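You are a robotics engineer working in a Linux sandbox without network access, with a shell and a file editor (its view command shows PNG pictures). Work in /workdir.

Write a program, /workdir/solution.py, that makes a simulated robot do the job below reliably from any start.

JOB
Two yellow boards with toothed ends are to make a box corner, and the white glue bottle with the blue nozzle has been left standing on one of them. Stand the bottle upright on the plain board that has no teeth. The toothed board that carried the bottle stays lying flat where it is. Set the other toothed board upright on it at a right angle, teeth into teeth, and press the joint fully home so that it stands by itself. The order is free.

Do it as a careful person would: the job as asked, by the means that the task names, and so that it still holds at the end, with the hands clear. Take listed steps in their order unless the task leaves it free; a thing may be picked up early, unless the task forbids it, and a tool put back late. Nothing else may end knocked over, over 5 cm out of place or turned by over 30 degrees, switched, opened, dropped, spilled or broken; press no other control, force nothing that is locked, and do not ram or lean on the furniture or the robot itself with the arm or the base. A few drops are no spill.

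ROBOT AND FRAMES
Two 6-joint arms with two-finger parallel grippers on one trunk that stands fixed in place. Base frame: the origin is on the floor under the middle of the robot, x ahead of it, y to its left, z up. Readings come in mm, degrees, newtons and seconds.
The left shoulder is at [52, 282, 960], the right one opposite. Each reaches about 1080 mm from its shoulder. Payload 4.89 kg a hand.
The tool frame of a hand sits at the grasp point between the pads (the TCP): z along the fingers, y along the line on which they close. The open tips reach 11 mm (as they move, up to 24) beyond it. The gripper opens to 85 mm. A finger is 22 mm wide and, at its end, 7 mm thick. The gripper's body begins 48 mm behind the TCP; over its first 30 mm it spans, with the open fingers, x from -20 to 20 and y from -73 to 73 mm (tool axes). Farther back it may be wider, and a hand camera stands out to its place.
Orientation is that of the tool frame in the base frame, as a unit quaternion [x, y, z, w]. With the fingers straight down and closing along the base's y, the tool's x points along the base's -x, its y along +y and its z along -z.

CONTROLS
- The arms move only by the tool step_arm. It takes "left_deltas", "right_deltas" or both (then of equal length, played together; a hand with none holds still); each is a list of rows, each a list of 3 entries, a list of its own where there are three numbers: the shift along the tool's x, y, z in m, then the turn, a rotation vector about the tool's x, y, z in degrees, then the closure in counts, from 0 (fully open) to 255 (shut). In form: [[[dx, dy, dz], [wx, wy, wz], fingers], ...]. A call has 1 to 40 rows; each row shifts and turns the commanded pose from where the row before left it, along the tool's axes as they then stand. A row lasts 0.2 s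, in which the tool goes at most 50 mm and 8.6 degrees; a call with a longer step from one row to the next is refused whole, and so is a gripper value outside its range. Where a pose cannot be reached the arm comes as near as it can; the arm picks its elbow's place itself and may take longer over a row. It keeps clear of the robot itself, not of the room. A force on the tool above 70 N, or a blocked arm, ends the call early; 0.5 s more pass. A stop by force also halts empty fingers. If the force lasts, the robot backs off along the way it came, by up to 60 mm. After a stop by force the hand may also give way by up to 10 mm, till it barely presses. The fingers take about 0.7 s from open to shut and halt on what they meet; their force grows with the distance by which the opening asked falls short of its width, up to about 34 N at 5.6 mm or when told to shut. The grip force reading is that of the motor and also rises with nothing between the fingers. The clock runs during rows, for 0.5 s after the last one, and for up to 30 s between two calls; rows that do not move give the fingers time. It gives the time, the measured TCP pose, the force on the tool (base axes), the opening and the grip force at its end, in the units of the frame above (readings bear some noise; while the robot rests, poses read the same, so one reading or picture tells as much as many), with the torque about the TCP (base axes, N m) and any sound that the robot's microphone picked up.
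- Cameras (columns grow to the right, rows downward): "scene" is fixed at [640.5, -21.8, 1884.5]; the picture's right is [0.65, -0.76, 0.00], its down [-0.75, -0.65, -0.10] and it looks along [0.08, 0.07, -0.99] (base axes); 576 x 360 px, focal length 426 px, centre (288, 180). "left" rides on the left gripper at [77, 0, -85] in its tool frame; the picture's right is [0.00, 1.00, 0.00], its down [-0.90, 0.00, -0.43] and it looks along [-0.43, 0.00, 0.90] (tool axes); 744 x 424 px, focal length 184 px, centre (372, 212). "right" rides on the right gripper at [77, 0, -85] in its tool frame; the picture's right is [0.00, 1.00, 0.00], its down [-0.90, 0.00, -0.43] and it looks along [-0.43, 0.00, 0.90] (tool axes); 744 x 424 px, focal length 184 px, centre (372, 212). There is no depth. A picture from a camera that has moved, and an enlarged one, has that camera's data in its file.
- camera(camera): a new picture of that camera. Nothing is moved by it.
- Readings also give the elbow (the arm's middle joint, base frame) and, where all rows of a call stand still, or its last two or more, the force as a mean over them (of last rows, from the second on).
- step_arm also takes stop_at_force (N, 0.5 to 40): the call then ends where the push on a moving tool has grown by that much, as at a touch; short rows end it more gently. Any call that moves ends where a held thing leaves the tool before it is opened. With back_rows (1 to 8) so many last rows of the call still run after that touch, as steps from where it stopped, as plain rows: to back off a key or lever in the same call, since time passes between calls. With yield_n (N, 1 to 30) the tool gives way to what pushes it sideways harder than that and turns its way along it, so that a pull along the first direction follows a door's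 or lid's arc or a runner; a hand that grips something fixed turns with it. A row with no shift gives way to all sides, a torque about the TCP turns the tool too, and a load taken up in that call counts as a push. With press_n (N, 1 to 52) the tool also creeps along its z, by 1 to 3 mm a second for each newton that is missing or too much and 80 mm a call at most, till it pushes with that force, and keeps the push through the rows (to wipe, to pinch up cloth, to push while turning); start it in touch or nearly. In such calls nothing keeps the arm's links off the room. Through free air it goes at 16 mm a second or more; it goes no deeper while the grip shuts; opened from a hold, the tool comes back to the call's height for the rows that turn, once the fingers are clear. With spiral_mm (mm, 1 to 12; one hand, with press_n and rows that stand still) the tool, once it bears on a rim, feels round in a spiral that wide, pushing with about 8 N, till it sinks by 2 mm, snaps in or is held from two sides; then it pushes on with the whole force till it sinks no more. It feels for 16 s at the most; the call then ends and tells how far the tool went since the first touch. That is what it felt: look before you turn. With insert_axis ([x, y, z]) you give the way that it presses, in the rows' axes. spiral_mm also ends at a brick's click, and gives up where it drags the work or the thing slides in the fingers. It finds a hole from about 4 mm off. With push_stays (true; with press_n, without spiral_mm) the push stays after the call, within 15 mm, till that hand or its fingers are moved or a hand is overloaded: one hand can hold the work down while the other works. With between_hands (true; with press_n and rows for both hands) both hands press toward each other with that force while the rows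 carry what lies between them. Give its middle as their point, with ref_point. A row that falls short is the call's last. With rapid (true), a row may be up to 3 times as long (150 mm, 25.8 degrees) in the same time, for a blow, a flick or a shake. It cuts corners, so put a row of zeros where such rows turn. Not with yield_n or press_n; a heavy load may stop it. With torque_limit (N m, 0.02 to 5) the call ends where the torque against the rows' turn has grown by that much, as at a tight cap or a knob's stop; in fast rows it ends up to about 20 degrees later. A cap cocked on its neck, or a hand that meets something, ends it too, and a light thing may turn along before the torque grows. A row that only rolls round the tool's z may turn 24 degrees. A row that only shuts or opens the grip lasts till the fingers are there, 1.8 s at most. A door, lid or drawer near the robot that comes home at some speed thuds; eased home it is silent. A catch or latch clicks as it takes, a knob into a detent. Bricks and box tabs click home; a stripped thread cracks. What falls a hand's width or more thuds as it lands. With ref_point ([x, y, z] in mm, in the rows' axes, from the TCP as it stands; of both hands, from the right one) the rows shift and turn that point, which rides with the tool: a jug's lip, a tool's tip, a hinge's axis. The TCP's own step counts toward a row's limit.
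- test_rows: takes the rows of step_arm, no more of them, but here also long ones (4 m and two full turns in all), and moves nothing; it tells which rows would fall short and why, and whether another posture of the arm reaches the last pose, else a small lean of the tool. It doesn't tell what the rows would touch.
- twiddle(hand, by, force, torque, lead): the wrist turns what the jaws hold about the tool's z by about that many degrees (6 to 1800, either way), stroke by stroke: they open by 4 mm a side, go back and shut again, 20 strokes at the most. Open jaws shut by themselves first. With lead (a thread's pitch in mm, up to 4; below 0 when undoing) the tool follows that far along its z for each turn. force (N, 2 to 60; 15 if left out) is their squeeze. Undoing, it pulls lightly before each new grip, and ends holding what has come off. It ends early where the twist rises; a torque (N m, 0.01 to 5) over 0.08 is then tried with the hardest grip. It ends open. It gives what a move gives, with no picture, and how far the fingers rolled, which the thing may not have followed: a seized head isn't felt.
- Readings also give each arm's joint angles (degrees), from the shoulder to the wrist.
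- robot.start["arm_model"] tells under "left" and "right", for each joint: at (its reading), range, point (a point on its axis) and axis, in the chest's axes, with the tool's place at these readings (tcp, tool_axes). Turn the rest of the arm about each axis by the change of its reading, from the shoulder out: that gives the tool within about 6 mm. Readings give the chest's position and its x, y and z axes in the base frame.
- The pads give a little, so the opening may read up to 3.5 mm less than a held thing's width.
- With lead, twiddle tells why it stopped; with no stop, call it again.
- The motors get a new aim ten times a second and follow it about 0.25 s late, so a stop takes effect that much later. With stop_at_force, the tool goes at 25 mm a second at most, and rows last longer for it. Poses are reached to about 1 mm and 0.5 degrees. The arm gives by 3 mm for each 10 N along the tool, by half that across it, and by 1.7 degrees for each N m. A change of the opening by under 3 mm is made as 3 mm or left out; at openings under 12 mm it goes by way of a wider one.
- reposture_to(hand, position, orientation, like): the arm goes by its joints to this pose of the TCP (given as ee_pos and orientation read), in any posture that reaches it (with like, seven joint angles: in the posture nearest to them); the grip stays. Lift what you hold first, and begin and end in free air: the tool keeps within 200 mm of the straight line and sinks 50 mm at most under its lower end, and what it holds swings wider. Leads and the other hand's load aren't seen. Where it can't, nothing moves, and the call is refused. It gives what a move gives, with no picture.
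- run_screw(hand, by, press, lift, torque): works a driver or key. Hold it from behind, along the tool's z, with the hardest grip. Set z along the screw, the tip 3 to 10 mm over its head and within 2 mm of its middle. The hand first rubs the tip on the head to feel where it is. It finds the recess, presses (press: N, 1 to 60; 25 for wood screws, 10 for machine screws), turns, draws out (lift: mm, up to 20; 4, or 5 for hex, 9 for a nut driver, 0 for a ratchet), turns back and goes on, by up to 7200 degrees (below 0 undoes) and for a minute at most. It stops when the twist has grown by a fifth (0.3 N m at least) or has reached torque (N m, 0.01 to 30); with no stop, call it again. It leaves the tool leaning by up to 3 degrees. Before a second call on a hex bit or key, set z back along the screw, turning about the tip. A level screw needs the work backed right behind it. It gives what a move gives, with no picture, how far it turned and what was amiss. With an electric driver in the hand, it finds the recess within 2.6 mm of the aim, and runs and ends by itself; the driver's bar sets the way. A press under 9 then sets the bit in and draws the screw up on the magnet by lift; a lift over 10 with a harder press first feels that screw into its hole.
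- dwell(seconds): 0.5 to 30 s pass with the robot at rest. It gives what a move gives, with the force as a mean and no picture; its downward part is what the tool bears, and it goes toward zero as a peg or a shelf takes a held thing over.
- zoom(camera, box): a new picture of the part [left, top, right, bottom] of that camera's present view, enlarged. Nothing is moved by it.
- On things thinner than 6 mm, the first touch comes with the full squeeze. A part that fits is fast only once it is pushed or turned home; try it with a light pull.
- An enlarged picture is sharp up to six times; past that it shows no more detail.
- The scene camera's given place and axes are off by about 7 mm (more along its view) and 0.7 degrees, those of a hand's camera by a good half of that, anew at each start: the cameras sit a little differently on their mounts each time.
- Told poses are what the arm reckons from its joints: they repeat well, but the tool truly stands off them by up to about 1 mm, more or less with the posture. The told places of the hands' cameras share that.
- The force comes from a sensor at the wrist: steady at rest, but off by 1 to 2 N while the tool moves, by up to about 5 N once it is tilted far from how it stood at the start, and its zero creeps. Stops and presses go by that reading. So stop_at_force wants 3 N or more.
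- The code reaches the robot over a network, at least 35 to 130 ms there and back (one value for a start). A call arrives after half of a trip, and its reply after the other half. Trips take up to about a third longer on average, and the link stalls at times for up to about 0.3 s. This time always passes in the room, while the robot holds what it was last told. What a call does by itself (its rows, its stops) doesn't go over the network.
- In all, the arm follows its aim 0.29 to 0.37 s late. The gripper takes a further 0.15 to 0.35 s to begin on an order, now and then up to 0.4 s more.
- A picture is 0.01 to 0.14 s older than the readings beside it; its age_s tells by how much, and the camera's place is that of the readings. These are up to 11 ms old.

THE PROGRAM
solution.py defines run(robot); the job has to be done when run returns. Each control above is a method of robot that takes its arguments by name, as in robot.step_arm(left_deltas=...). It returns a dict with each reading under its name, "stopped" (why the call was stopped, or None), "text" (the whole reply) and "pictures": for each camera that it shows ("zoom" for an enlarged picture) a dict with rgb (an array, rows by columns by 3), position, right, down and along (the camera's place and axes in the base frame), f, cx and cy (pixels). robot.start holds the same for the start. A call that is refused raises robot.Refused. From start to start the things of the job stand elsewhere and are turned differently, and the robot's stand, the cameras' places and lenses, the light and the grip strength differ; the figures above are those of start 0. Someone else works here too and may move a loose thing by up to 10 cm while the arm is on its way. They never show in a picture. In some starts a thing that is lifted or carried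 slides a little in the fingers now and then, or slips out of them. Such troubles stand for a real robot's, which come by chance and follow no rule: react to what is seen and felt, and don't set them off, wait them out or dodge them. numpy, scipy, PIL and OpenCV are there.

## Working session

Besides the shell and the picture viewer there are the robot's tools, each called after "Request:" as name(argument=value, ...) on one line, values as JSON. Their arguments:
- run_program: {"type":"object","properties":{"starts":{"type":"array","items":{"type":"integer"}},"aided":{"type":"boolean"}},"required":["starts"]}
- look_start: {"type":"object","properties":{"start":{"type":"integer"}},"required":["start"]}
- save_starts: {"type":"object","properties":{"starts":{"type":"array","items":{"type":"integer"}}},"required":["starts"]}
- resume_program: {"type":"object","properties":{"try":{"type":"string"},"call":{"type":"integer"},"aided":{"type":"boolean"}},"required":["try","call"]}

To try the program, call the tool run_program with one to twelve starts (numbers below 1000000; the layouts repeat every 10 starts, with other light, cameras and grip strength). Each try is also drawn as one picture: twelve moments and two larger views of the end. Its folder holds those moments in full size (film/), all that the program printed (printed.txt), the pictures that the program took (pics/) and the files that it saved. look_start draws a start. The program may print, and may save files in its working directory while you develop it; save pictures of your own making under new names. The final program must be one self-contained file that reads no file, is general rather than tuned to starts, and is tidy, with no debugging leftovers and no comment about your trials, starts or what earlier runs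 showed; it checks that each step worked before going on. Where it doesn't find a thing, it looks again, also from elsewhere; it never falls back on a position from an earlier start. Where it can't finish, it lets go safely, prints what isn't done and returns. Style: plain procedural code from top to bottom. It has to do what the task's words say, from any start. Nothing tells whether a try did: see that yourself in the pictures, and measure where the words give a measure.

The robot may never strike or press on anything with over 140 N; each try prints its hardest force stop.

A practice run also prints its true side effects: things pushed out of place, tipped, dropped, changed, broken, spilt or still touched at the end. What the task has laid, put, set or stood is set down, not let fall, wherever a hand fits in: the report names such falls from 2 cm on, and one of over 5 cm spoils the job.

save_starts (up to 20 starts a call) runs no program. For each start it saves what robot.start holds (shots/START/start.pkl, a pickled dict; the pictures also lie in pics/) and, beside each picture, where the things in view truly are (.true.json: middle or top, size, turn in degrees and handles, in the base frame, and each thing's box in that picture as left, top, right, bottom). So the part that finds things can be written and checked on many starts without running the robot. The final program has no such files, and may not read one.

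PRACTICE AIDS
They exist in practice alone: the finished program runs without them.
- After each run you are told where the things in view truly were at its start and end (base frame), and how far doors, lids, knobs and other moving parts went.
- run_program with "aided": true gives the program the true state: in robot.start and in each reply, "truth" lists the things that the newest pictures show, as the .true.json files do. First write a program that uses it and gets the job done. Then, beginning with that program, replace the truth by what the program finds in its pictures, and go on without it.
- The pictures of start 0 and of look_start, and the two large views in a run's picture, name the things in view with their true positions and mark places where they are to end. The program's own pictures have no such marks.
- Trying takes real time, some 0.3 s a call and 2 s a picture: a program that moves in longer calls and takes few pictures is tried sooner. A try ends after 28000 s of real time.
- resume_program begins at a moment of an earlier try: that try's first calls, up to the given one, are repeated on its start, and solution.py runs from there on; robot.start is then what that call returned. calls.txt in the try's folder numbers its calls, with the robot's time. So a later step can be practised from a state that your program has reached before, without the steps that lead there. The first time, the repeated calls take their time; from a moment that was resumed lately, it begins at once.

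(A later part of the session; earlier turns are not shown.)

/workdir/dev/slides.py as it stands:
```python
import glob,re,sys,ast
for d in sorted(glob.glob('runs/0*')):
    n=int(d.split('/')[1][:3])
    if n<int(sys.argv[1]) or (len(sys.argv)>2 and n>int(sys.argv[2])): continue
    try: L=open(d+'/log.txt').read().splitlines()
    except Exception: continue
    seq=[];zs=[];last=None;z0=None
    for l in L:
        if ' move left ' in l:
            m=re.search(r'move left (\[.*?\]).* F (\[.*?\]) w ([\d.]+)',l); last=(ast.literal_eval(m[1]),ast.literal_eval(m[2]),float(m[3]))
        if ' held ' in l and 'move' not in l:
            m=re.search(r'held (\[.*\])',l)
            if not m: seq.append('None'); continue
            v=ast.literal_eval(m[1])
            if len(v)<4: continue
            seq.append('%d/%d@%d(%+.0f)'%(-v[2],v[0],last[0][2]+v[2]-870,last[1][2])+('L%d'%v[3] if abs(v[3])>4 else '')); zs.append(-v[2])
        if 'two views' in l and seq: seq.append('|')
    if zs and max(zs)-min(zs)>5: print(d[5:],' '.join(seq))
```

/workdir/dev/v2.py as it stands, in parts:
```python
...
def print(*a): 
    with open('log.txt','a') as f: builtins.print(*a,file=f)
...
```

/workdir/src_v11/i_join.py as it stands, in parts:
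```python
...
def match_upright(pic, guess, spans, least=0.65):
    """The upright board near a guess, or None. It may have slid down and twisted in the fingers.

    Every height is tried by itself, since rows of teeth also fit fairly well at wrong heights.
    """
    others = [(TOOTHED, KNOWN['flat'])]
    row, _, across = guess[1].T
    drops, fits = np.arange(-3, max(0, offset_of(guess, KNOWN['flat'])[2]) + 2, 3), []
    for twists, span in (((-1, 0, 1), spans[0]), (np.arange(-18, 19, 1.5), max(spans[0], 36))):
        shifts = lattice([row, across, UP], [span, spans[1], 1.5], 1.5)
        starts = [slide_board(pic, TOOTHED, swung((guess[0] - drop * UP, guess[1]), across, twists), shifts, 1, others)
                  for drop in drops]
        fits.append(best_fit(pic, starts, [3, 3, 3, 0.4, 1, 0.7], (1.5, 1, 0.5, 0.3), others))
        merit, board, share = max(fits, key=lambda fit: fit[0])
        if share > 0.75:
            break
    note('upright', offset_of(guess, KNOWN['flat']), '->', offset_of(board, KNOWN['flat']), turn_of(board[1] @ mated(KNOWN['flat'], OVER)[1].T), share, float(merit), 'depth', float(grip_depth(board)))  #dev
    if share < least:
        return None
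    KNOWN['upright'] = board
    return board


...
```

```bash
cd /workdir && cat src/b_edges.py src/c_search.py; cat dev/build.py; python3 dev/build.py final; awk 'length>120{print FILENAME": "FNR": "length}' solution.py; grep -n -i -E "note\(|#dev|log\.txt|open\(|trial|start [0-9]|debug|TODO" solution.py; python3 - <<'E'
import ast,re,collections
src=open('/workdir/solution.py').read(); t=ast.parse(src)
names=collections.Counter(n.id for n in ast.walk(t) if isinstance(n,ast.Name) and isinstance(n.ctx,ast.Load))
for n in t.body:
    if isinstance(n,ast.FunctionDef) and not names[n.name]: print('unused func',n.name)
    if isinstance(n,ast.Assign):
        for x in ast.walk(n):
            if isinstance(x,ast.Name) and isinstance(x.ctx,ast.Store) and not names[x.id]: print('unused const',x.id)
for f in ast.walk(t):
    if isinstance(f,ast.FunctionDef):
        loads={n.id for n in ast.walk(f) if isinstance(n,ast.Name) and isinstance(n.ctx,ast.Load)}
        st={n.id for n in ast.walk(f) if isinstance(n,ast.Name) and isinstance(n.ctx,ast.Store)}|{a.arg for a in f.args.args}
        for s in st-loads-{'_'}: print(f.name,'unused',s)
print(re.findall(r'\n\n\n\n+',src).__len__(),'triple blanks')
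E
```

```text
# ---------------------------------------------------------------- pictures and edges

def project(pic, points):
    d = np.asarray(points, float) - pic['position']
    depth = np.maximum(d @ pic['along'], 1e-3)
    return np.stack([pic['cx'] + pic['f'] * (d @ pic['right']) / depth,
                     pic['cy'] + pic['f'] * (d @ pic['down']) / depth], -1)


def ray(pic, uv):
    u, v = (np.asarray(uv) - [pic['cx'], pic['cy']]) / pic['f']
    return unit(pic['along'] + u * pic['right'] + v * pic['down'])


def in_sight(pic, uv):
    """Which pixels lie in the picture and clear of the hand's own fingers."""
    rows, columns = pic['rgb'].shape[:2]
    inside = (uv > 4).all(-1) & (uv[..., 0] < columns - 4) & (uv[..., 1] < rows - 4)
    if pic['camera'] == 'scene':
        return inside
    u, v = (uv[..., 0] - pic['cx']) / pic['f'], (uv[..., 1] - pic['cy']) / pic['f']
    return inside & ((v < 0.12) | (np.abs(u) > 0.48 + v))


def sample(image, uv):
    """The image's values at any array of pixel places."""
    places = (uv.reshape(-1, 2) - 0.5).astype(np.float32)
    count = len(places)
    places = np.vstack([places, np.zeros((-count % 1024, 2), np.float32)]).reshape(-1, 1024, 2)
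    values = cv2.remap(image, places, None, cv2.INTER_LINEAR, borderMode=cv2.BORDER_REPLICATE)
    return values.reshape(-1, *image.shape[2:])[:count].reshape(*uv.shape[:-1], *image.shape[2:])


def smooth(pic):
    if 'smooth' not in pic:
        pic['smooth'] = cv2.GaussianBlur(pic['rgb'].astype(np.float32), (0, 0), 0.8)
    return pic['smooth']


def edge_field(image, faint=0.02):
    """Cosine and sine of twice the gradient's direction, fading out where the edge is faint."""
    logs = np.log(image + 20)
    gx, gy = (cv2.Sobel(logs, cv2.CV_32F, dx, 1 - dx) / 8 for dx in (1, 0))
    xx, xy, yy = (gx * gx).sum(2), (gx * gy).sum(2), (gy * gy).sum(2)
    return np.dstack([xx - yy, 2 * xy]) / (xx + yy + faint ** 2)[..., None]


def hidden(eye, points, shape, pose):
    """Which points the board hides from the eye."""
    p, R = pose
    origin, way = (eye - p) @ R, (points - eye) @ R
    way = np.where(np.abs(way) < 1e-9, 1e-9, way)[:, None]
    t0, t1 = (shape['low'] + 0.03 - origin) / way, (shape['high'] - 0.03 - origin) / way
    near, far = np.minimum(t0, t1).max(2), np.maximum(t0, t1).min(2)
    return ((near < far) & (near < 1) & (far > 0)).any(1)


def seen_edges(pic, shape, pose, step, boards):
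    """Points on the edges in view: place and direction on the board, edge number, pixel, pixels per mm."""
    p, R = pose
    span = shape['b'] - shape['a']
    length = np.linalg.norm(span, axis=1)
    count = np.maximum(1, length // step).astype(int)
    edge = np.repeat(np.arange(len(span)), count)
    part = np.concatenate([(np.arange(n) + 0.5) / n - 0.5 for n in count])
    way = span[edge] / length[edge, None]
    local = shape['a'][edge] + span[edge] / 2 + (part * (length[edge] - 2))[:, None] * way
    points = local @ R.T + p
    uv = project(pic, points)
    seen = in_sight(pic, uv) & ((points - pic['position']) @ pic['along'] > 15)
    for board in boards:
        seen[seen] = ~hidden(pic['position'], points[seen], *board)
    tangent = (project(pic, points + 0.1 * way @ R.T) - uv) * 10
    return local[seen], way[seen], edge[seen], uv[seen], tangent[seen]


def lone_edges(pic, shape, pose, others, step=3.0):
    """Those edge points in view that have no parallel edge within three pixels."""
    boards = [(shape, pose), *others]
    sets = [seen_edges(pic, *board, step, boards) for board in boards]
    local, _, edge, uv, tangent = sets[0]
    lone = np.ones(len(uv), bool)
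    for k, (_, _, edge2, uv2, tangent2) in enumerate(sets):
        scale = np.linalg.norm(tangent2, axis=1) + 1e-9
        way = tangent2 / scale[:, None]
        normal = way[:, ::-1] * [-1, 1]
        along = np.abs(uv @ way.T - (uv2 * way).sum(1))
        across = np.abs(uv @ normal.T - (uv2 * normal).sum(1))
        parallel = np.abs(tangent @ way.T) > 0.8 * np.linalg.norm(tangent, axis=1)[:, None]
        foreign = (edge[:, None] != edge2) | (k > 0)
        lone &= ~((along < 0.8 * step * scale) & (across < 3) & parallel & foreign).any(1)
    return local[lone], uv[lone], tangent[lone]


def nearest_edges(pic, uv, tangent, reach):
    """Across each point: the normal, the pixel of the most likely edge in reach, and its weight."""
    tangent = tangent / (np.linalg.norm(tangent, axis=1, keepdims=True) + 1e-12)
    normal = tangent[:, ::-1] * [-1, 1]
    steps = np.arange(-reach - 1.5, reach + 1.51, 0.5)
    strip = (uv[:, None, None] + steps[:, None, None] * normal[:, None, None]
             + np.array([-1.5, 0, 1.5])[:, None] * tangent[:, None, None])
    profile = sample(smooth(pic), strip).mean(2)
    slope = np.linalg.norm(profile[:, 4:] - profile[:, :-4], axis=2)
    steps, inner = steps[3:-3], slope[:, 1:-1]
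    peak = (inner >= slope[:, :-2]) & (inner > slope[:, 2:])
    merit = peak * np.sqrt(inner) * np.exp(-0.5 * (steps / (0.7 * reach)) ** 2)
    best, each = merit.argmax(1), np.arange(len(uv))
    before, top, after = (slope[each, best + k] for k in range(3))
    offset = steps[best] + 0.25 * (before - after) / np.minimum(before - 2 * top + after, -1e-6)
    weight = np.clip((top - 4) / 16, 0, 1) * peak.any(1)
    return normal, uv + np.clip(offset, -reach, reach)[:, None] * normal, weight


def slide_board(pic, shape, poses, shifts, blur=1.0, others=()):
    """Among all the poses with all the shifts, the one for whose edges the picture gives most evidence."""
    if 'field' not in pic:
        pic['field'] = edge_field(smooth(pic))
    pixels = blur * pic['f'] / np.linalg.norm(poses[0][0] - pic['position'])
    field = cv2.GaussianBlur(pic['field'], (0, 0), max(0.6, pixels))
    field[[0, -1]] = field[:, [0, -1]] = 0
    best = (-np.inf, poses[0])
    for p, R in poses:
        local, _, _, _, tangent = seen_edges(pic, shape, (p, R), 6.0, [(shape, (p, R)), *others])
        if len(local) < 10:
            continue
        angle = 2 * np.arctan2(tangent[:, 0], -tangent[:, 1])
        found = sample(field, project(pic, local @ R.T + p + shifts[:, None]))
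        evidence = (found[..., 0] * np.cos(angle) + found[..., 1] * np.sin(angle) - 0.15).sum(1)
        if evidence.max() > best[0]:
            best = (evidence.max(), (p + shifts[evidence.argmax()], R))
    return best[1]


def fit_board(pic, shape, pose, doubt, reaches=(2, 1.5, 1, 0.5, 0.3), others=()):
    """Pull a board's edges onto those of the picture.

    doubt holds how far the pose may be off (three shifts, three turns).
    Gives the pose, the share of edge points that agree, and the pose's covariance.
    """
    p, R = pose
    prior = np.diag(1 / np.square(doubt, dtype=float))
    for reach in reaches:
        local, uv, tangent = lone_edges(pic, shape, (p, R), others)
        if len(local) < 30:
            return pose, 0.0, np.linalg.inv(prior)
        reach = max(1.5, reach * pic['f'] / np.linalg.norm(p - pic['position']))
        normal, found, weight = nearest_edges(pic, uv, tangent, reach)
        for k in range(5):
            points = local @ R.T + p
            uv = project(pic, points)
            miss = ((found - uv) * normal).sum(1)
            depth = (points - pic['position']) @ pic['along']
            outward = ((uv - [pic['cx'], pic['cy']]) * normal).sum(1)
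            rate = (pic['f'] * normal @ [pic['right'], pic['down']] - np.outer(outward, pic['along'])) / depth[:, None]
            rate = np.c_[rate, np.radians(np.cross(points - p, rate))]
            trust = weight / (1 + (miss / max(0.5, 0.6 * reach * 0.75 ** k)) ** 2) ** 2 / 4
            information = prior + rate.T @ (rate * trust[:, None])
            drift = np.r_[p - pose[0], turn_of(R @ pose[1].T)]
            step = np.linalg.solve(information, rate.T @ (trust * miss) - prior @ drift)
            p, R = p + step[:3], turn(step[3:]) @ R
    return (p, R), np.mean((np.abs(miss) < 0.8) & (weight > 0.15)), np.linalg.inv(information)


# ---------------------------------------------------------------- searching the bench

CELL = 2.0
SEARCH_X, SEARCH_Y = np.arange(400, 1150, CELL), np.arange(-650, 800, CELL)


def from_above(pic, height):
    """The picture laid out on a level plane (rows along y, columns along x), and where it is seen."""
    x, y = np.meshgrid(SEARCH_X, SEARCH_Y)
    uv = project(pic, np.dstack([x, y, np.full(x.shape, height)]))
    image = sample(pic['rgb'].astype(np.float32), uv)
    return image, cv2.erode(in_sight(pic, uv).astype(np.float32), np.ones((7, 7)))


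def stencil_axes(azimuth, radius):
    """Distances along and across a direction, for each cell of a square stencil."""
    x, y = np.meshgrid(*[CELL * np.arange(-(radius // CELL), radius // CELL + 1)] * 2)
    c, s, _ = heading(azimuth)
    return c * x + s * y, c * y - s * x


def spread(image, stencil):
    return cv2.filter2D(image, -1, stencil.astype(np.float32), borderType=cv2.BORDER_CONSTANT)


def peaks(scores, azimuths, height, count, apart):
    """The best places in a stack of score maps, as (score, position, azimuth); apart: along and across."""
    best, which = scores.max(0), scores.argmax(0)
    found = []
    for _ in range(count):
        row, column = np.unravel_index(best.argmax(), best.shape)
        azimuth = float(azimuths[which[row, column]])
        found.append((best[row, column], np.array([SEARCH_X[column], SEARCH_Y[row], height]), azimuth))
        cv2.ellipse(best, (int(column), int(row)), [int(a / CELL) for a in apart], azimuth, 0, 360, -1.0, -1)
    return found


def rows_of_teeth(pic, top):
    """Places where the picture has stripes of the teeth's pitch and extent."""
    image, seen = from_above(pic, top)
    grey = np.log(image.mean(2) + 20)
    ripple = (grey - cv2.GaussianBlur(grey, (0, 0), PITCH / CELL / 2.5)) * seen
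    azimuths, scores = np.arange(0, 180, 6), []
    for azimuth in azimuths:
        along, across = stencil_axes(azimuth, 86)
        window = (np.abs(along) < WIDTH / 2) & (np.abs(across) < DEPTH / 2)
        window = window / window.sum()
        phase = 2 * np.pi * along / PITCH
        wave = np.hypot(spread(ripple, window * np.cos(phase)), spread(ripple, window * np.sin(phase)))
        scores.append(wave / np.sqrt(np.abs(spread(ripple ** 2, window)) + 0.04 ** 2))
    return peaks(np.array(scores), azimuths, top - THICK / 2, 3, (190, 28))


def plain_outlines(pic, top):
    """Places where the picture has the four sides of a board's top."""
    image, seen = from_above(pic, top)
    field = edge_field(cv2.GaussianBlur(image, (0, 0), 0.7), 0.012)
    field = cv2.GaussianBlur(field * seen[..., None], (0, 0), 1.2)
    azimuths, scores = np.arange(0, 180, 3), []
    for azimuth in azimuths:
        score = 1.0
        for normal, distance, length in ((azimuth, WIDTH / 2, LENGTH), (azimuth + 90, LENGTH / 2, WIDTH)):
            across, along = stencil_axes(normal, length / 2)
            line = (np.abs(across) < CELL) & (np.abs(along) < length / 2)
            side = np.maximum(spread(field @ heading(2 * normal)[:2].astype(np.float32), line / line.sum()), 0) + 0.03
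            cells = np.round(heading(normal)[1::-1] * distance / CELL).astype(int)
            score = score * np.roll(side, cells, (0, 1)) * np.roll(side, -cells, (0, 1))
        scores.append(score ** 0.25)
    return peaks(np.array(scores), azimuths, top - THICK / 2, 7, (50, 50))

import glob, sys, re
final = 'final' in sys.argv
text = ''.join(open(f).read() for f in sorted(glob.glob('/workdir/src/*.py')))
if final:
    text = ''.join(l for l in text.splitlines(True) if not l.rstrip().endswith('#dev'))
for extra in sys.argv[1:]:
    if extra.endswith('.py'): text += open(extra).read()
open('/workdir/solution.py', 'w').write(text)
compile(text, 'solution.py', 'exec'); print(len(text.splitlines()), 'lines')
1352 lines
unused func run
match_upright unused merit
0 triple blanks
```

```bash
cd /workdir && python3 - <<'E'
p='src/i_join.py'; s=open(p).read()
s=s.replace("merit, board, share = max(fits","_, board, share = max(fits").replace("share, float(merit), 'depth'","share, 'depth'")
open(p,'w').write(s)
p='dev/build.py'; s=open(p).read()
s=s.replace("for extra in","text = re.sub(r'\\n+(# ------)', r'\\n\\n\\n\\1', text).rstrip() + '\\n'\nfor extra in",1)
open(p,'w').write(s)
E
python3 dev/build.py
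```

```text
1374 lines
```

Request:
run_program(starts=[300,301,302,303,304,305,306,307,308,309,310,311])

```text
start 300: the program ran to its end; ended at 151 s after 118 calls; force stops 0; side effects: none; picture: runs/054_start300/film.png
truly, at the start (base frame, mm): glue bottle middle [710.0, 30.0, 976.0], turned -90.0 degrees; uncut blank middle [760.0, 303.0, 879.0], turned 12.0 degrees; yellow pine side board middle [697.0, -10.0, 879.0], turned -90.0 degrees
truly, at the end (base frame, mm): glue bottle middle [762.0, 311.0, 976.0], turned -70.0 degrees; uncut blank middle [760.0, 303.0, 879.0], turned 12.0 degrees; yellow pine side board middle [697.0, -10.0, 879.0], turned -90.0 degrees; yellow pine end board middle [698.0, -103.0, 973.0], turned -90.0 degrees

start 301: the program ran to its end; ended at 144 s after 112 calls; force stops 0; side effects: none; picture: runs/054_start301/film.png
truly, at the start (base frame, mm): glue bottle middle [710.0, -20.0, 976.0], turned -90.0 degrees; uncut blank middle [798.0, 259.0, 879.0], turned 178.0 degrees; yellow pine side board middle [697.0, -60.0, 879.0], turned -90.0 degrees; yellow pine end board middle [865.0, -283.0, 879.0], turned 90.0 degrees
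truly, at the end (base frame, mm): glue bottle middle [796.0, 261.0, 976.0], turned -74.0 degrees; uncut blank middle [798.0, 259.0, 879.0], turned 178.0 degrees; yellow pine side board middle [698.0, -60.0, 879.0], turned -90.0 degrees; yellow pine end board middle [698.0, -153.0, 973.0], turned -90.0 degrees

start 302: the program ran to its end; ended at 160 s after 122 calls; force stops 0; side effects: none; picture: runs/054_start302/film.png
truly, at the start (base frame, mm): glue bottle middle [760.0, 30.0, 976.0], turned -90.0 degrees; uncut blank middle [809.0, 482.0, 879.0], turned -72.0 degrees; yellow pine side board middle [747.0, -10.0, 879.0], turned -90.0 degrees
truly, at the end (base frame, mm): glue bottle middle [809.0, 491.0, 976.0], turned -57.0 degrees; uncut blank middle [809.0, 482.0, 879.0], turned -72.0 degrees; yellow pine side board middle [748.0, -10.0, 879.0], turned -90.0 degrees; yellow pine end board middle [748.0, -103.0, 973.0], turned -90.0 degrees

start 303: the program ran to its end; ended at 147 s after 110 calls; force stops 0; side effects: none; picture: runs/054_start303/film.png
truly, at the start (base frame, mm): glue bottle middle [710.0, 30.0, 976.0], turned -90.0 degrees; uncut blank middle [762.0, 277.0, 879.0], turned -152.0 degrees; yellow pine side board middle [697.0, -10.0, 879.0], turned -90.0 degrees
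truly, at the end (base frame, mm): glue bottle middle [763.0, 276.0, 976.0], turned -73.0 degrees; uncut blank middle [762.0, 277.0, 879.0], turned -152.0 degrees; yellow pine side board middle [697.0, -10.0, 879.0], turned -90.0 degrees; yellow pine end board middle [697.0, -103.0, 973.0], turned -90.0 degrees

start 304: the program ran to its end; ended at 154 s after 120 calls; force stops 0; side effects: none; picture: runs/054_start304/film.png
truly, at the start (base frame, mm): glue bottle middle [660.0, -20.0, 976.0], turned -90.0 degrees; uncut blank middle [744.0, 406.0, 879.0], turned -60.0 degrees; yellow pine side board middle [647.0, -60.0, 879.0], turned -90.0 degrees; yellow pine end board middle [815.0, -283.0, 879.0], turned 90.0 degrees
truly, at the end (base frame, mm): glue bottle middle [738.0, 418.0, 976.0], turned -62.0 degrees; uncut blank middle [744.0, 406.0, 879.0], turned -60.0 degrees; yellow pine side board middle [647.0, -59.0, 879.0], turned -90.0 degrees; yellow pine end board middle [647.0, -153.0, 973.0], turned -90.0 degrees

start 305: the program ran to its end; ended at 144 s after 112 calls; force stops 0; side effects: none; picture: runs/054_start305/film.png
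truly, at the start (base frame, mm): glue bottle middle [710.0, -20.0, 976.0], turned -90.0 degrees; uncut blank middle [745.0, 256.0, 879.0], turned 89.0 degrees; yellow pine side board middle [697.0, -60.0, 879.0], turned -90.0 degrees
truly, at the end (base frame, mm): glue bottle middle [744.0, 267.0, 976.0], turned -74.0 degrees; uncut blank middle [745.0, 256.0, 879.0], turned 89.0 degrees; yellow pine side board middle [697.0, -60.0, 879.0], turned -90.0 degrees; yellow pine end board middle [697.0, -153.0, 973.0], turned -90.0 degrees

start 306: the program ran to its end; ended at 154 s after 121 calls; force stops 0; side effects: none; picture: runs/054_start306/film.png
truly, at the start (base frame, mm): glue bottle middle [760.0, 80.0, 976.0], turned -90.0 degrees; uncut blank middle [863.0, 329.0, 879.0], turned 109.0 degrees; yellow pine side board middle [747.0, 40.0, 879.0], turned -90.0 degrees
truly, at the end (base frame, mm): glue bottle middle [861.0, 327.0, 976.0], turned -69.0 degrees; uncut blank middle [863.0, 329.0, 879.0], turned 109.0 degrees; yellow pine side board middle [748.0, 40.0, 879.0], turned -90.0 degrees; yellow pine end board middle [748.0, -53.0, 973.0], turned -90.0 degrees

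start 307: the program ran to its end; ended at 166 s after 136 calls; force stops 0; side effects: none; picture: runs/054_start307/film.png
truly, at the start (base frame, mm): glue bottle middle [710.0, 30.0, 976.0], turned -90.0 degrees; uncut blank middle [854.0, 377.0, 879.0], turned 51.0 degrees; yellow pine side board middle [697.0, -10.0, 879.0], turned -90.0 degrees; yellow pine end board middle [865.0, -233.0, 879.0], turned 90.0 degrees
truly, at the end (base frame, mm): glue bottle middle [852.0, 382.0, 976.0], turned -65.0 degrees; uncut blank middle [854.0, 377.0, 879.0], turned 52.0 degrees; yellow pine side board middle [697.0, -10.0, 879.0], turned -90.0 degrees; yellow pine end board middle [698.0, -103.0, 973.0], turned -90.0 degrees

start 308: the program ran to its end; ended at 156 s after 122 calls; force stops 0; side effects: none; picture: runs/054_start308/film.png
truly, at the start (base frame, mm): glue bottle middle [760.0, 80.0, 976.0], turned -90.0 degrees; uncut blank middle [822.0, 318.0, 879.0], turned 52.0 degrees; yellow pine side board middle [747.0, 40.0, 879.0], turned -90.0 degrees
truly, at the end (base frame, mm): glue bottle middle [819.0, 322.0, 976.0], turned -69.0 degrees; uncut blank middle [822.0, 318.0, 879.0], turned 52.0 degrees; yellow pine side board middle [748.0, 40.0, 879.0], turned -90.0 degrees; yellow pine end board middle [748.0, -53.0, 973.0], turned -90.0 degrees

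start 309: the program ran to its end; ended at 155 s after 122 calls; force stops 0; side effects: none; picture: runs/054_start309/film.png
truly, at the start (base frame, mm): glue bottle middle [710.0, 30.0, 976.0], turned -90.0 degrees; uncut blank middle [761.0, 308.0, 879.0], turned -148.0 degrees; yellow pine side board middle [697.0, -10.0, 879.0], turned -90.0 degrees
truly, at the end (base frame, mm): glue bottle middle [762.0, 310.0, 976.0], turned -70.0 degrees; uncut blank middle [761.0, 308.0, 879.0], turned -148.0 degrees; yellow pine side board middle [698.0, -10.0, 879.0], turned -90.0 degrees; yellow pine end board middle [698.0, -103.0, 973.0], turned -90.0 degrees

start 310: the program ran to its end; ended at 146 s after 118 calls; force stops 0; side effects: none; picture: runs/054_start310/film.png
truly, at the start (base frame, mm): glue bottle middle [710.0, 30.0, 976.0], turned -90.0 degrees; uncut blank middle [760.0, 303.0, 879.0], turned 12.0 degrees; yellow pine side board middle [697.0, -10.0, 879.0], turned -90.0 degrees; yellow pine end board middle [865.0, -233.0, 879.0], turned 90.0 degrees
truly, at the end (base frame, mm): glue bottle middle [761.0, 299.0, 976.0], turned -70.0 degrees; uncut blank middle [760.0, 303.0, 879.0], turned 12.0 degrees; yellow pine side board middle [697.0, -9.0, 879.0], turned -90.0 degrees; yellow pine end board middle [697.0, -102.0, 973.0], turned -90.0 degrees

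start 311: the program ran to its end; ended at 151 s after 127 calls; force stops 0; side effects: none; picture: runs/054_start311/film.png
truly, at the start (base frame, mm): glue bottle middle [710.0, -20.0, 976.0], turned -90.0 degrees; uncut blank middle [798.0, 259.0, 879.0], turned 179.0 degrees; yellow pine side board middle [697.0, -60.0, 879.0], turned -90.0 degrees
truly, at the end (base frame, mm): glue bottle middle [795.0, 257.0, 976.0], turned -74.0 degrees; uncut blank middle [798.0, 259.0, 879.0], turned 179.0 degrees; yellow pine side board middle [698.0, -60.0, 879.0], turned -90.0 degrees; yellow pine end board middle [698.0, -153.0, 973.0], turned -90.0 degrees
```

Request:
run_program(starts=[7312,7313,7314,7315,7316,7317,7318,7319,7320,7321,7322,7323])

```text
start 7312: the program ran to its end; ended at 161 s after 134 calls; force stops 0; side effects: none; picture: runs/055_start7312/film.png
truly, at the start (base frame, mm): glue bottle middle [760.0, 30.0, 976.0], turned -90.0 degrees; uncut blank middle [809.0, 482.0, 879.0], turned -72.0 degrees; yellow pine side board middle [747.0, -10.0, 879.0], turned -90.0 degrees
truly, at the end (base frame, mm): glue bottle middle [806.0, 486.0, 976.0], turned -57.0 degrees; uncut blank middle [809.0, 482.0, 879.0], turned -72.0 degrees; yellow pine side board middle [748.0, -10.0, 879.0], turned -90.0 degrees; yellow pine end board middle [748.0, -103.0, 973.0], turned -90.0 degrees

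start 7313: the program ran to its end; ended at 155 s after 116 calls; force stops 0; side effects: none; picture: runs/055_start7313/film.png
truly, at the start (base frame, mm): glue bottle middle [710.0, 30.0, 976.0], turned -90.0 degrees; uncut blank middle [762.0, 277.0, 879.0], turned -152.0 degrees; yellow pine side board middle [697.0, -10.0, 879.0], turned -90.0 degrees
truly, at the end (base frame, mm): glue bottle middle [757.0, 282.0, 976.0], turned -72.0 degrees; uncut blank middle [762.0, 277.0, 879.0], turned -152.0 degrees; yellow pine side board middle [698.0, -10.0, 879.0], turned -90.0 degrees; yellow pine end board middle [698.0, -103.0, 973.0], turned -90.0 degrees

start 7314: the program ran to its end; ended at 152 s after 120 calls; force stops 0; side effects: none; picture: runs/055_start7314/film.png
truly, at the start (base frame, mm): glue bottle middle [660.0, -20.0, 976.0], turned -90.0 degrees; uncut blank middle [744.0, 406.0, 879.0], turned -60.0 degrees; yellow pine side board middle [647.0, -60.0, 879.0], turned -90.0 degrees; yellow pine end board middle [815.0, -283.0, 879.0], turned 90.0 degrees
truly, at the end (base frame, mm): glue bottle middle [745.0, 405.0, 976.0], turned -62.0 degrees; uncut blank middle [744.0, 406.0, 879.0], turned -60.0 degrees; yellow pine side board middle [648.0, -61.0, 879.0], turned -90.0 degrees; yellow pine end board middle [648.0, -154.0, 973.0], turned -90.0 degrees

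start 7315: the program ran to its end; ended at 177 s after 136 calls; force stops 0; side effects: none; picture: runs/055_start7315/film.png
truly, at the start (base frame, mm): glue bottle middle [710.0, -20.0, 976.0], turned -90.0 degrees; uncut blank middle [745.0, 256.0, 879.0], turned 89.0 degrees; yellow pine side board middle [697.0, -60.0, 879.0], turned -90.0 degrees
truly, at the end (base frame, mm): glue bottle middle [742.0, 265.0, 976.0], turned -74.0 degrees; uncut blank middle [745.0, 256.0, 879.0], turned 89.0 degrees; yellow pine side board middle [697.0, -60.0, 879.0], turned -90.0 degrees; yellow pine end board middle [697.0, -153.0, 973.0], turned -90.0 degrees

start 7316: the program ran to its end; ended at 164 s after 126 calls; force stops 0; side effects: none; picture: runs/055_start7316/film.png
truly, at the start (base frame, mm): glue bottle middle [760.0, 80.0, 976.0], turned -90.0 degrees; uncut blank middle [863.0, 329.0, 879.0], turned 109.0 degrees; yellow pine side board middle [747.0, 40.0, 879.0], turned -90.0 degrees
truly, at the end (base frame, mm): glue bottle middle [864.0, 329.0, 976.0], turned -69.0 degrees; uncut blank middle [863.0, 329.0, 879.0], turned 109.0 degrees; yellow pine side board middle [748.0, 40.0, 879.0], turned -90.0 degrees; yellow pine end board middle [748.0, -53.0, 973.0], turned -90.0 degrees

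start 7317: the program ran to its end; ended at 148 s after 118 calls; force stops 0; side effects: none; picture: runs/055_start7317/film.png
truly, at the start (base frame, mm): glue bottle middle [710.0, 30.0, 976.0], turned -90.0 degrees; uncut blank middle [854.0, 377.0, 879.0], turned 51.0 degrees; yellow pine side board middle [697.0, -10.0, 879.0], turned -90.0 degrees
truly, at the end (base frame, mm): glue bottle middle [851.0, 378.0, 976.0], turned -65.0 degrees; uncut blank middle [854.0, 377.0, 879.0], turned 51.0 degrees; yellow pine side board middle [698.0, -10.0, 879.0], turned -90.0 degrees; yellow pine end board middle [698.0, -103.0, 973.0], turned -90.0 degrees

start 7318: the program ran to its end; ended at 158 s after 120 calls; force stops 0; side effects: none; picture: runs/055_start7318/film.png
truly, at the start (base frame, mm): glue bottle middle [760.0, 80.0, 976.0], turned -90.0 degrees; uncut blank middle [822.0, 318.0, 879.0], turned 52.0 degrees; yellow pine side board middle [747.0, 40.0, 879.0], turned -90.0 degrees
truly, at the end (base frame, mm): glue bottle middle [815.0, 321.0, 976.0], turned -69.0 degrees; uncut blank middle [822.0, 318.0, 879.0], turned 52.0 degrees; yellow pine side board middle [747.0, 40.0, 879.0], turned -90.0 degrees; yellow pine end board middle [747.0, -53.0, 973.0], turned -90.0 degrees

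start 7319: the program ran to its end; ended at 148 s after 114 calls; force stops 0; side effects: none; picture: runs/055_start7319/film.png
truly, at the start (base frame, mm): glue bottle middle [710.0, 30.0, 976.0], turned -90.0 degrees; uncut blank middle [761.0, 308.0, 879.0], turned -148.0 degrees; yellow pine side board middle [697.0, -10.0, 879.0], turned -90.0 degrees; yellow pine end board middle [865.0, -233.0, 879.0], turned 90.0 degrees
truly, at the end (base frame, mm): glue bottle middle [757.0, 320.0, 976.0], turned -70.0 degrees; uncut blank middle [761.0, 308.0, 879.0], turned -148.0 degrees; yellow pine side board middle [698.0, -10.0, 879.0], turned -90.0 degrees; yellow pine end board middle [698.0, -104.0, 973.0], turned -90.0 degrees

start 7320: the program ran to its end; ended at 146 s after 114 calls; force stops 0; side effects: none; picture: runs/055_start7320/film.png
truly, at the start (base frame, mm): glue bottle middle [710.0, 30.0, 976.0], turned -90.0 degrees; uncut blank middle [760.0, 303.0, 879.0], turned 12.0 degrees; yellow pine side board middle [697.0, -10.0, 879.0], turned -90.0 degrees; yellow pine end board middle [865.0, -233.0, 879.0], turned 90.0 degrees
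truly, at the end (base frame, mm): glue bottle middle [756.0, 306.0, 976.0], turned -70.0 degrees; uncut blank middle [760.0, 303.0, 879.0], turned 12.0 degrees; yellow pine side board middle [698.0, -9.0, 879.0], turned -90.0 degrees; yellow pine end board middle [699.0, -103.0, 973.0], turned -89.0 degrees

start 7321: the program ran to its end; ended at 150 s after 118 calls; force stops 0; side effects: none; picture: runs/055_start7321/film.png
truly, at the start (base frame, mm): glue bottle middle [710.0, -20.0, 976.0], turned -90.0 degrees; uncut blank middle [798.0, 259.0, 879.0], turned 178.0 degrees; yellow pine side board middle [697.0, -60.0, 879.0], turned -90.0 degrees; yellow pine end board middle [865.0, -283.0, 879.0], turned 90.0 degrees
truly, at the end (base frame, mm): glue bottle middle [798.0, 264.0, 976.0], turned -74.0 degrees; uncut blank middle [798.0, 259.0, 879.0], turned 178.0 degrees; yellow pine side board middle [697.0, -60.0, 879.0], turned -90.0 degrees; yellow pine end board middle [697.0, -153.0, 973.0], turned -90.0 degrees

start 7322: the program ran to its end; ended at 294 s after 234 calls; force stops 0; side effects: none; picture: runs/055_start7322/film.png
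truly, at the start (base frame, mm): glue bottle middle [760.0, 30.0, 976.0], turned -90.0 degrees; uncut blank middle [809.0, 482.0, 879.0], turned -72.0 degrees; yellow pine side board middle [747.0, -10.0, 879.0], turned -90.0 degrees
truly, at the end (base frame, mm): glue bottle middle [808.0, 487.0, 976.0], turned -61.0 degrees; uncut blank middle [809.0, 482.0, 879.0], turned -72.0 degrees; yellow pine side board middle [747.0, -10.0, 879.0], turned -90.0 degrees; yellow pine end board middle [748.0, -103.0, 973.0], turned -90.0 degrees

start 7323: the program ran to its end; ended at 141 s after 110 calls; force stops 0; side effects: none; picture: runs/055_start7323/film.png
truly, at the start (base frame, mm): glue bottle middle [710.0, 30.0, 976.0], turned -90.0 degrees; uncut blank middle [762.0, 277.0, 879.0], turned -152.0 degrees; yellow pine side board middle [697.0, -10.0, 879.0], turned -90.0 degrees; yellow pine end board middle [865.0, -233.0, 879.0], turned 90.0 degrees
truly, at the end (base frame, mm): glue bottle middle [765.0, 276.0, 976.0], turned -72.0 degrees; uncut blank middle [762.0, 277.0, 879.0], turned -152.0 degrees; yellow pine side board middle [697.0, -10.0, 879.0], turned -90.0 degrees; yellow pine end board middle [697.0, -103.0, 973.0], turned -90.0 degrees
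```

```bash
cd /workdir && ls runs | tail -3 && grep -c '#dev' solution.py; python3 dev/scan2.py 054 055 2>&1 | cut -c1-220 | head -50; python3 dev/slides.py 54 2>&1 | cut -c1-220 | head -30
```

```text
055_start7321
055_start7322
055_start7323
22
054_start311 150.2 ['102s z24:-24']
055_start7313 153.7 search x6; spot x3
055_start7322 294.0 sight 0.61; survey x8
054_start300 55/4@19(-2) 68/11@18(+1) 68/11@28(-4) 68/11@29(-5) 68/10@30(-4) 68/11@30(-4) 68/10@28(-4) 68/10@30(-4) 68/10@29(-4) 71/7@27(-4) 71/8@29(-5) 71/7@29(-5)
054_start304 55/7@19(-1) 55/7@32(-4) 55/6@31(-4) 58/8@28(-4) 58/8@32(-4) 59/9@31(-4) 59/8@31(-4) 59/9@31(-4) 59/10@31(-4) 59/10@31(-4) 59/11@31(-4) 59/11@31(-4) 62/11@28(-4) 62/11@31(-4) 62/11@31(-4)
054_start307 55/6@19(+0) 55/6@30(-3) 55/6@31(-2) 55/7@31(-2) 55/7@31(-3) 56/8@30(-3) 55/7@31(-3) 55/8@31(-3) 60/8@26(-4) 60/7@31(-4) 60/8@31(-3) 60/8@31(-3) 60/8@31(-4) 60/8@30(-4)
055_start7312 56/7@19(-2) 56/7@30(-5) 56/7@30(-5) 56/7@30(-4) 57/8@30(-4) 56/10@30(-4) 62/9@24(-4) 62/9@30(-5) 62/9@30(-4) 62/10@30(-4) 62/10@30(-4) 62/9@31(-4) 62/7@30(-4) 62/6@30(-4) 62/7@31(-4) 65/6@27(-4) 65/7@30(-4)
055_start7313 55/7@20(-1) 67/11@19(-0) 67/11@31(-4) 67/11@30(-3) 67/10@30(-4) 67/10@31(-3) 67/11@30(-3) 67/12@31(-4) 67/12@30(-3) 67/12@30(-3) 67/11@31(-3)
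055_start7315 55/6@19(+0) 55/6@30(-2) 55/6@31(-2) 56/6@30(-2) 55/6@31(-2) 55/6@31(-1) 55/6@31(-2) 55/7@31(-2) 55/7@30(-2) 56/7@30(-2) 61/9@25(-2)
055_start7318 55/7@18(+2) 55/7@31(-0) 55/7@31(-1) 54/7@30(-0) 60/2@25(-1) 60/2@30(-1) 61/2@30(-1) 60/2@30(-1) 60/4@30(-1) 60/4@30(-1) 64/3@26(-1)
055_start7319 54/5@18(-3) 59/4@25(-6) 60/4@29(-6) 59/5@30(-5) 62/5@27(-6) 63/5@29(-5) 63/5@30(-6) 63/6@30(-6) 63/6@29(-6) 63/7@30(-6) 63/7@28(-6) 63/5@30(-6)
055_start7322 56/8@17(-0) 56/7@29(-4) 68/16@17(+2) | 56/7@18(-0) 56/8@29(-3) 56/8@30(-3) 56/8@30(-3) 56/9@29(-3) 85/10@0(+0) | 55/7@0(+0) 55/7@29(-5) 55/6@30(-3) 85/8@0(+0) | 55/8@0(-1) 85/1@0(-1) | 54/8@0(+0) 85/4@0(+2)
```

```bash
cd /workdir && grep -E 'held|survey|two views|bottle |heard|fallen|END|stopped' runs/055_start7322/log.txt | cut -c1-150 | head -90
```

```text
   9.8 survey [809.74, 483.23, 876.74] [765.52, 26.89, 882.38]
  15.2 two views [760.03, 30.91, 888.14] 0.35
  18.6 bottle [760.04, 29.81, 887.97] 0.37
  21.1 bottle [759.56, 35.0, 889.05] 0.21
  22.9 bottle [760.05, 33.22, 887.82] 0.11
  25.5 held [8.24, -0.41, -56.37, 0.29] 0.13
  26.9 held [7.83, -0.39, -56.18, 0.1] 0.13
  29.2 held [16.13, -0.66, -68.58, 2.24] 0.16
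  30.5 move left [763.5, 74.6, 956.5] off [-0.1, -0.1, 49.01] [-0.18, 0.04, 0.07] F [0.7, -2.6, 0.4] w 41.6 stopped in row 3 (left hand): the force on
  40.2 survey [810.03, 483.03, 877.96] [769.46, 56.79, 883.51]
  44.4 two views [764.49, 59.77, 887.96] 0.26
  47.7 bottle [764.1, 57.8, 888.63] 0.33
  50.4 bottle [763.89, 63.28, 889.65] 0.2
  52.2 bottle [763.57, 61.89, 888.51] 0.11
  54.6 held [7.62, -0.64, -56.27, 0.25] 0.12
  55.9 held [8.02, -0.75, -56.27, 0.12] 0.11
  57.7 held [8.07, -0.44, -56.37, 0.39] 0.11
  59.4 held [8.32, -0.4, -56.27, 0.3] 0.11
  61.1 held [9.16, -0.69, -56.29, 0.56] 0.12
  62.8 held [10.51, 0.05, -85.25, -2.84] 0.24
  64.1 move left [776.2, 198.6, 956.1] off [-0.2, -0.1, 48.01] [0.05, -0.04, -0.07] F [0.4, -2.4, 0.2] w 41.1 stopped in row 3 (left hand): the force 
  73.6 survey [809.97, 483.17, 878.57] [766.09, 185.94, 881.71]
  78.5 two views [778.92, 183.95, 869.43] 0.26
  81.8 bottle [779.29, 181.18, 868.25] 0.51
  84.3 bottle [777.58, 184.7, 869.63] 0.3
  86.1 bottle [777.65, 185.03, 869.31] 0.16
  88.7 held [7.92, -0.31, -55.77, 1.44] 0.14
  90.4 held [7.77, -0.19, -55.55, 1.22] 0.14
  92.1 held [6.98, -0.37, -55.69, 0.78] 0.09
  93.9 held [8.56, -0.32, -85.39, -2.92] 0.23
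  95.2 move left [782.1, 256.7, 956.1] off [-0.2, 0.3, 48.1] [0.0, 0.0, 0.0] F [1.4, -1.4, 0.1] w 41.6 stopped in row 3 (left hand): the force on the 
 104.7 survey [809.65, 483.26, 878.48] [773.05, 243.45, 881.63]
 110.0 two views [786.14, 244.23, 869.27] 0.27
 113.5 bottle [786.81, 240.56, 868.02] 0.44
 116.0 bottle [785.36, 243.65, 869.32] 0.24
 117.8 bottle [785.23, 244.84, 869.57] 0.14
 120.4 held [8.12, -0.42, -55.33, 1.97] 0.13
 123.0 held [1.3, -0.71, -85.66, -1.37] 0.21
 124.2 move left [784.2, 249.6, 955.3] off [-0.1, 0.1, 47.25] [0.02, -0.02, 0.13] F [1.9, -0.8, -0.4] w 41.1 stopped in row 2 (left hand): the force o
 133.8 survey [809.89, 483.17, 878.52] [772.58, 245.3, 881.64]
 139.5 two views [785.48, 246.2, 869.44] 0.19
 143.3 bottle [786.3, 242.65, 868.02] 0.36
 145.9 bottle [784.61, 246.07, 869.54] 0.25
 147.7 bottle [784.3, 246.73, 869.7] 0.13
 149.9 held [8.37, -0.04, -54.76, 1.77] 0.09
 152.3 held [4.19, -0.93, -85.61, -0.87] 0.27
 153.7 move left [783.3, 251.7, 955.4] off [0.2, 0.1, 47.36] [-0.17, -0.08, -0.07] F [2.2, -1.4, -0.7] w 41.1 stopped in row 3 (left hand): the force 
 163.4 survey [809.82, 483.1, 878.52] [772.46, 245.02, 881.65]
 168.7 two views [785.72, 246.0, 869.16] 0.28
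 172.2 bottle [786.74, 242.39, 867.9] 0.4
 174.8 bottle [784.97, 245.58, 869.3] 0.23
 176.6 bottle [784.38, 246.92, 869.62] 0.15
 179.1 held [8.21, -0.0, -54.14, 2.07] 0.11
 180.8 held [7.75, -0.31, -54.2, 1.78] 0.1
 182.5 held [7.51, -0.21, -54.24, 1.61] 0.1
 184.2 held [6.99, -0.63, -54.27, 1.38] 0.14
 185.8 held [7.64, -0.55, -54.51, 1.69] 0.13
 187.5 held [7.17, 0.13, -54.59, 1.48] 0.15
 189.2 held [8.77, -0.18, -54.32, 2.21] 0.15
 190.6 held [9.09, -0.64, -54.57, 2.23] 0.12
 192.1 held [8.67, -0.31, -54.64, 1.96] 0.11
 193.6 held [8.4, -0.51, -54.4, 1.77] 0.11
 195.9 move left [805.0, 492.2, 942.6] off [0.4, -0.2, 34.6] [-0.08, 0.04, -0.06] F [1.2, -0.5, -0.1] w 41.6 stopped in row 7 (left hand): the force o
 206.1 survey [810.11, 483.02, 878.47] [813.68, 491.53, 884.4]
 249.5 move right [745.5, -135.7, 1068.1] off [0.1, 0.1, 47.9] [0.0, -0.15, 0.0] F [2.6, -0.6, 1.3] w 18.7 stopped in row 3 (right hand): the force on
 274.6 heard: snap
 281.0 move right [748.4, -102.0, 1026.7] off [0.85, 0.45, 26.85] [-0.0, -0.11, 0.03] F [-0.8, 0.3, 2.9] w 50.4 stopped in row 13 (right hand): the fo
 294.0 survey [810.16, 482.8, 878.41] [813.7, 491.18, 884.21]
 294.0 END True True
```

View /workdir/runs/055_start7322/film.png

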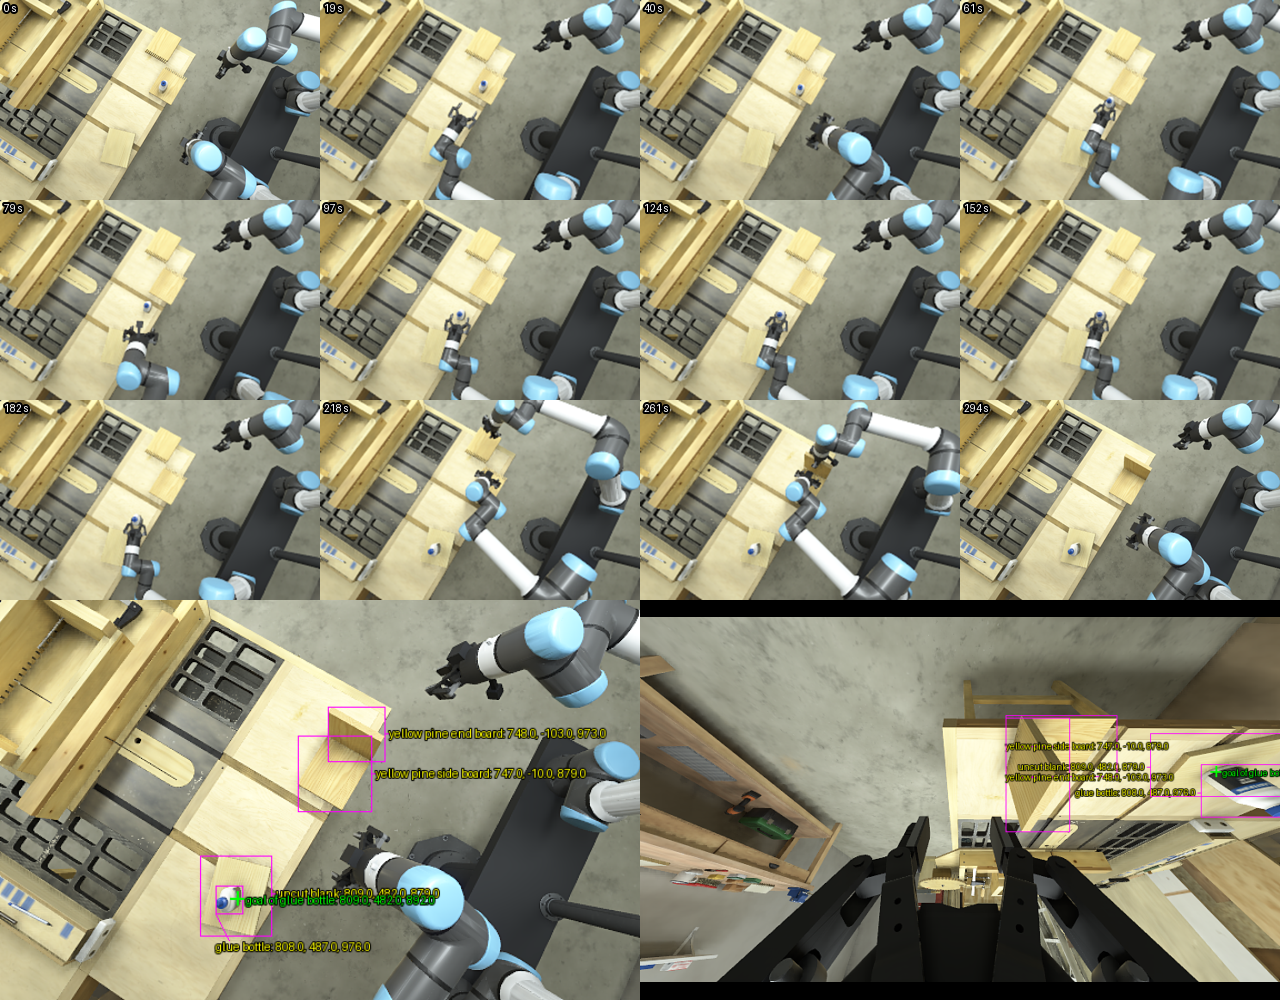

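```bash
cd /workdir && rm -rf src_v12 && cp -r src src_v12 && python3 dev/build.py final; awk 'length>120{print FNR": "length}' solution.py; grep -n -i -E "note\(|#dev|log\.txt|[^_a-z]open\(|trial|debug|TODO|truth|FAULT" solution.py; grep -n '#' solution.py | cut -c1-150; tail -32 solution.py; md5sum solution.py; ls -d runs/*_start40[0-9] runs/*_start41[0-9] runs/*_start9[0-9][0-9][0-9][0-9] 2>/dev/null
```

```text
1352 lines
360:    position, axes = pic.setdefault('told', (pic['position'], camera_axes(pic)))
771:    pose, misfit = min(fits, key=lambda fit: fit[1], default=(None, np.inf))
784:    foot, misfit = min(fits, key=lambda fit: fit[1], default=(None, np.inf))
891:    numbers, misfit = min(fits, key=lambda fit: fit[1], default=(None, np.inf))
14:# The boards. A toothed board's frame sits in the middle of its row of teeth:
15:# x along the row (a tooth lies at the +x edge), y toward the tips, z across the thickness.
23:# ---------------------------------------------------------------- geometry
103:# ---------------------------------------------------------------- pictures and edges
266:# ---------------------------------------------------------------- searching the bench
337:# ---------------------------------------------------------------- the cameras' mounts and the boards' poses
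339:# One Kalman filter holds, six numbers each, the errors of the cameras on their mounts
340:# and the poses of both toothed boards. Seeing a board from several sides sorts these apart.
419:# ---------------------------------------------------------------- seeing the bottle
421:# Its blue cap and nozzle as rings (height over the foot, radius), its body as ovals (height, two half axes).
425:INSET = 1.0  # pixels by which a patch's outline lies inside the thing's true edge
526:# ---------------------------------------------------------------- arms and cameras
629:# ---------------------------------------------------------------- finding the things
631:# Poses from which each hand overlooks the bench: its usual one, then others to look again from.
788:# ---------------------------------------------------------------- moving the bottle
861:    for tilt in (GRIP_TILT - 90, -5):  # the steeper hand reaches farther
962:# ---------------------------------------------------------------- standing the loose board up
964:# Places of the upright board's teeth in the joint's axes (along the row, outward, up), from home.
1197:# ---------------------------------------------------------------- making the joint
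1325:# ---------------------------------------------------------------- the job
            return True
    return False


# ---------------------------------------------------------------- the job

def run(robot):
    begin(robot)
    move(robot, 'right', OUTLOOKS['right'][0])
    if not find_carrier(robot):
        print('Not done: the bottle and the board under it were not found, so nothing was moved.')
        return
    plain, joined = None, False
    try:
        sight(robot, 'right', 'flat')
        align_scene_camera(robot, 'flat')
        if find_loose(robot):
            align_scene_camera(robot, 'loose')
        plain = move_bottle(robot, None)
        if plain is not None:
            joined = join_boards(robot)
            move(robot, 'left', watching(*HIGH_WATCH))
            plain = move_bottle(robot, plain)
    except robot.Refused as refusal:
        print('Stopped, because a call was refused:', refusal)
        for leave in (leave_bottle, leave_board):
            with suppress(robot.Refused):
                leave(robot)
    if plain is None:
        print('Not done: the bottle is not seen standing on the plain board.')
    if not joined:
        print('Not done: the toothed boards are not joined.')
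be4e04b2fcb8f0c0633197f301a0e061  solution.py
```

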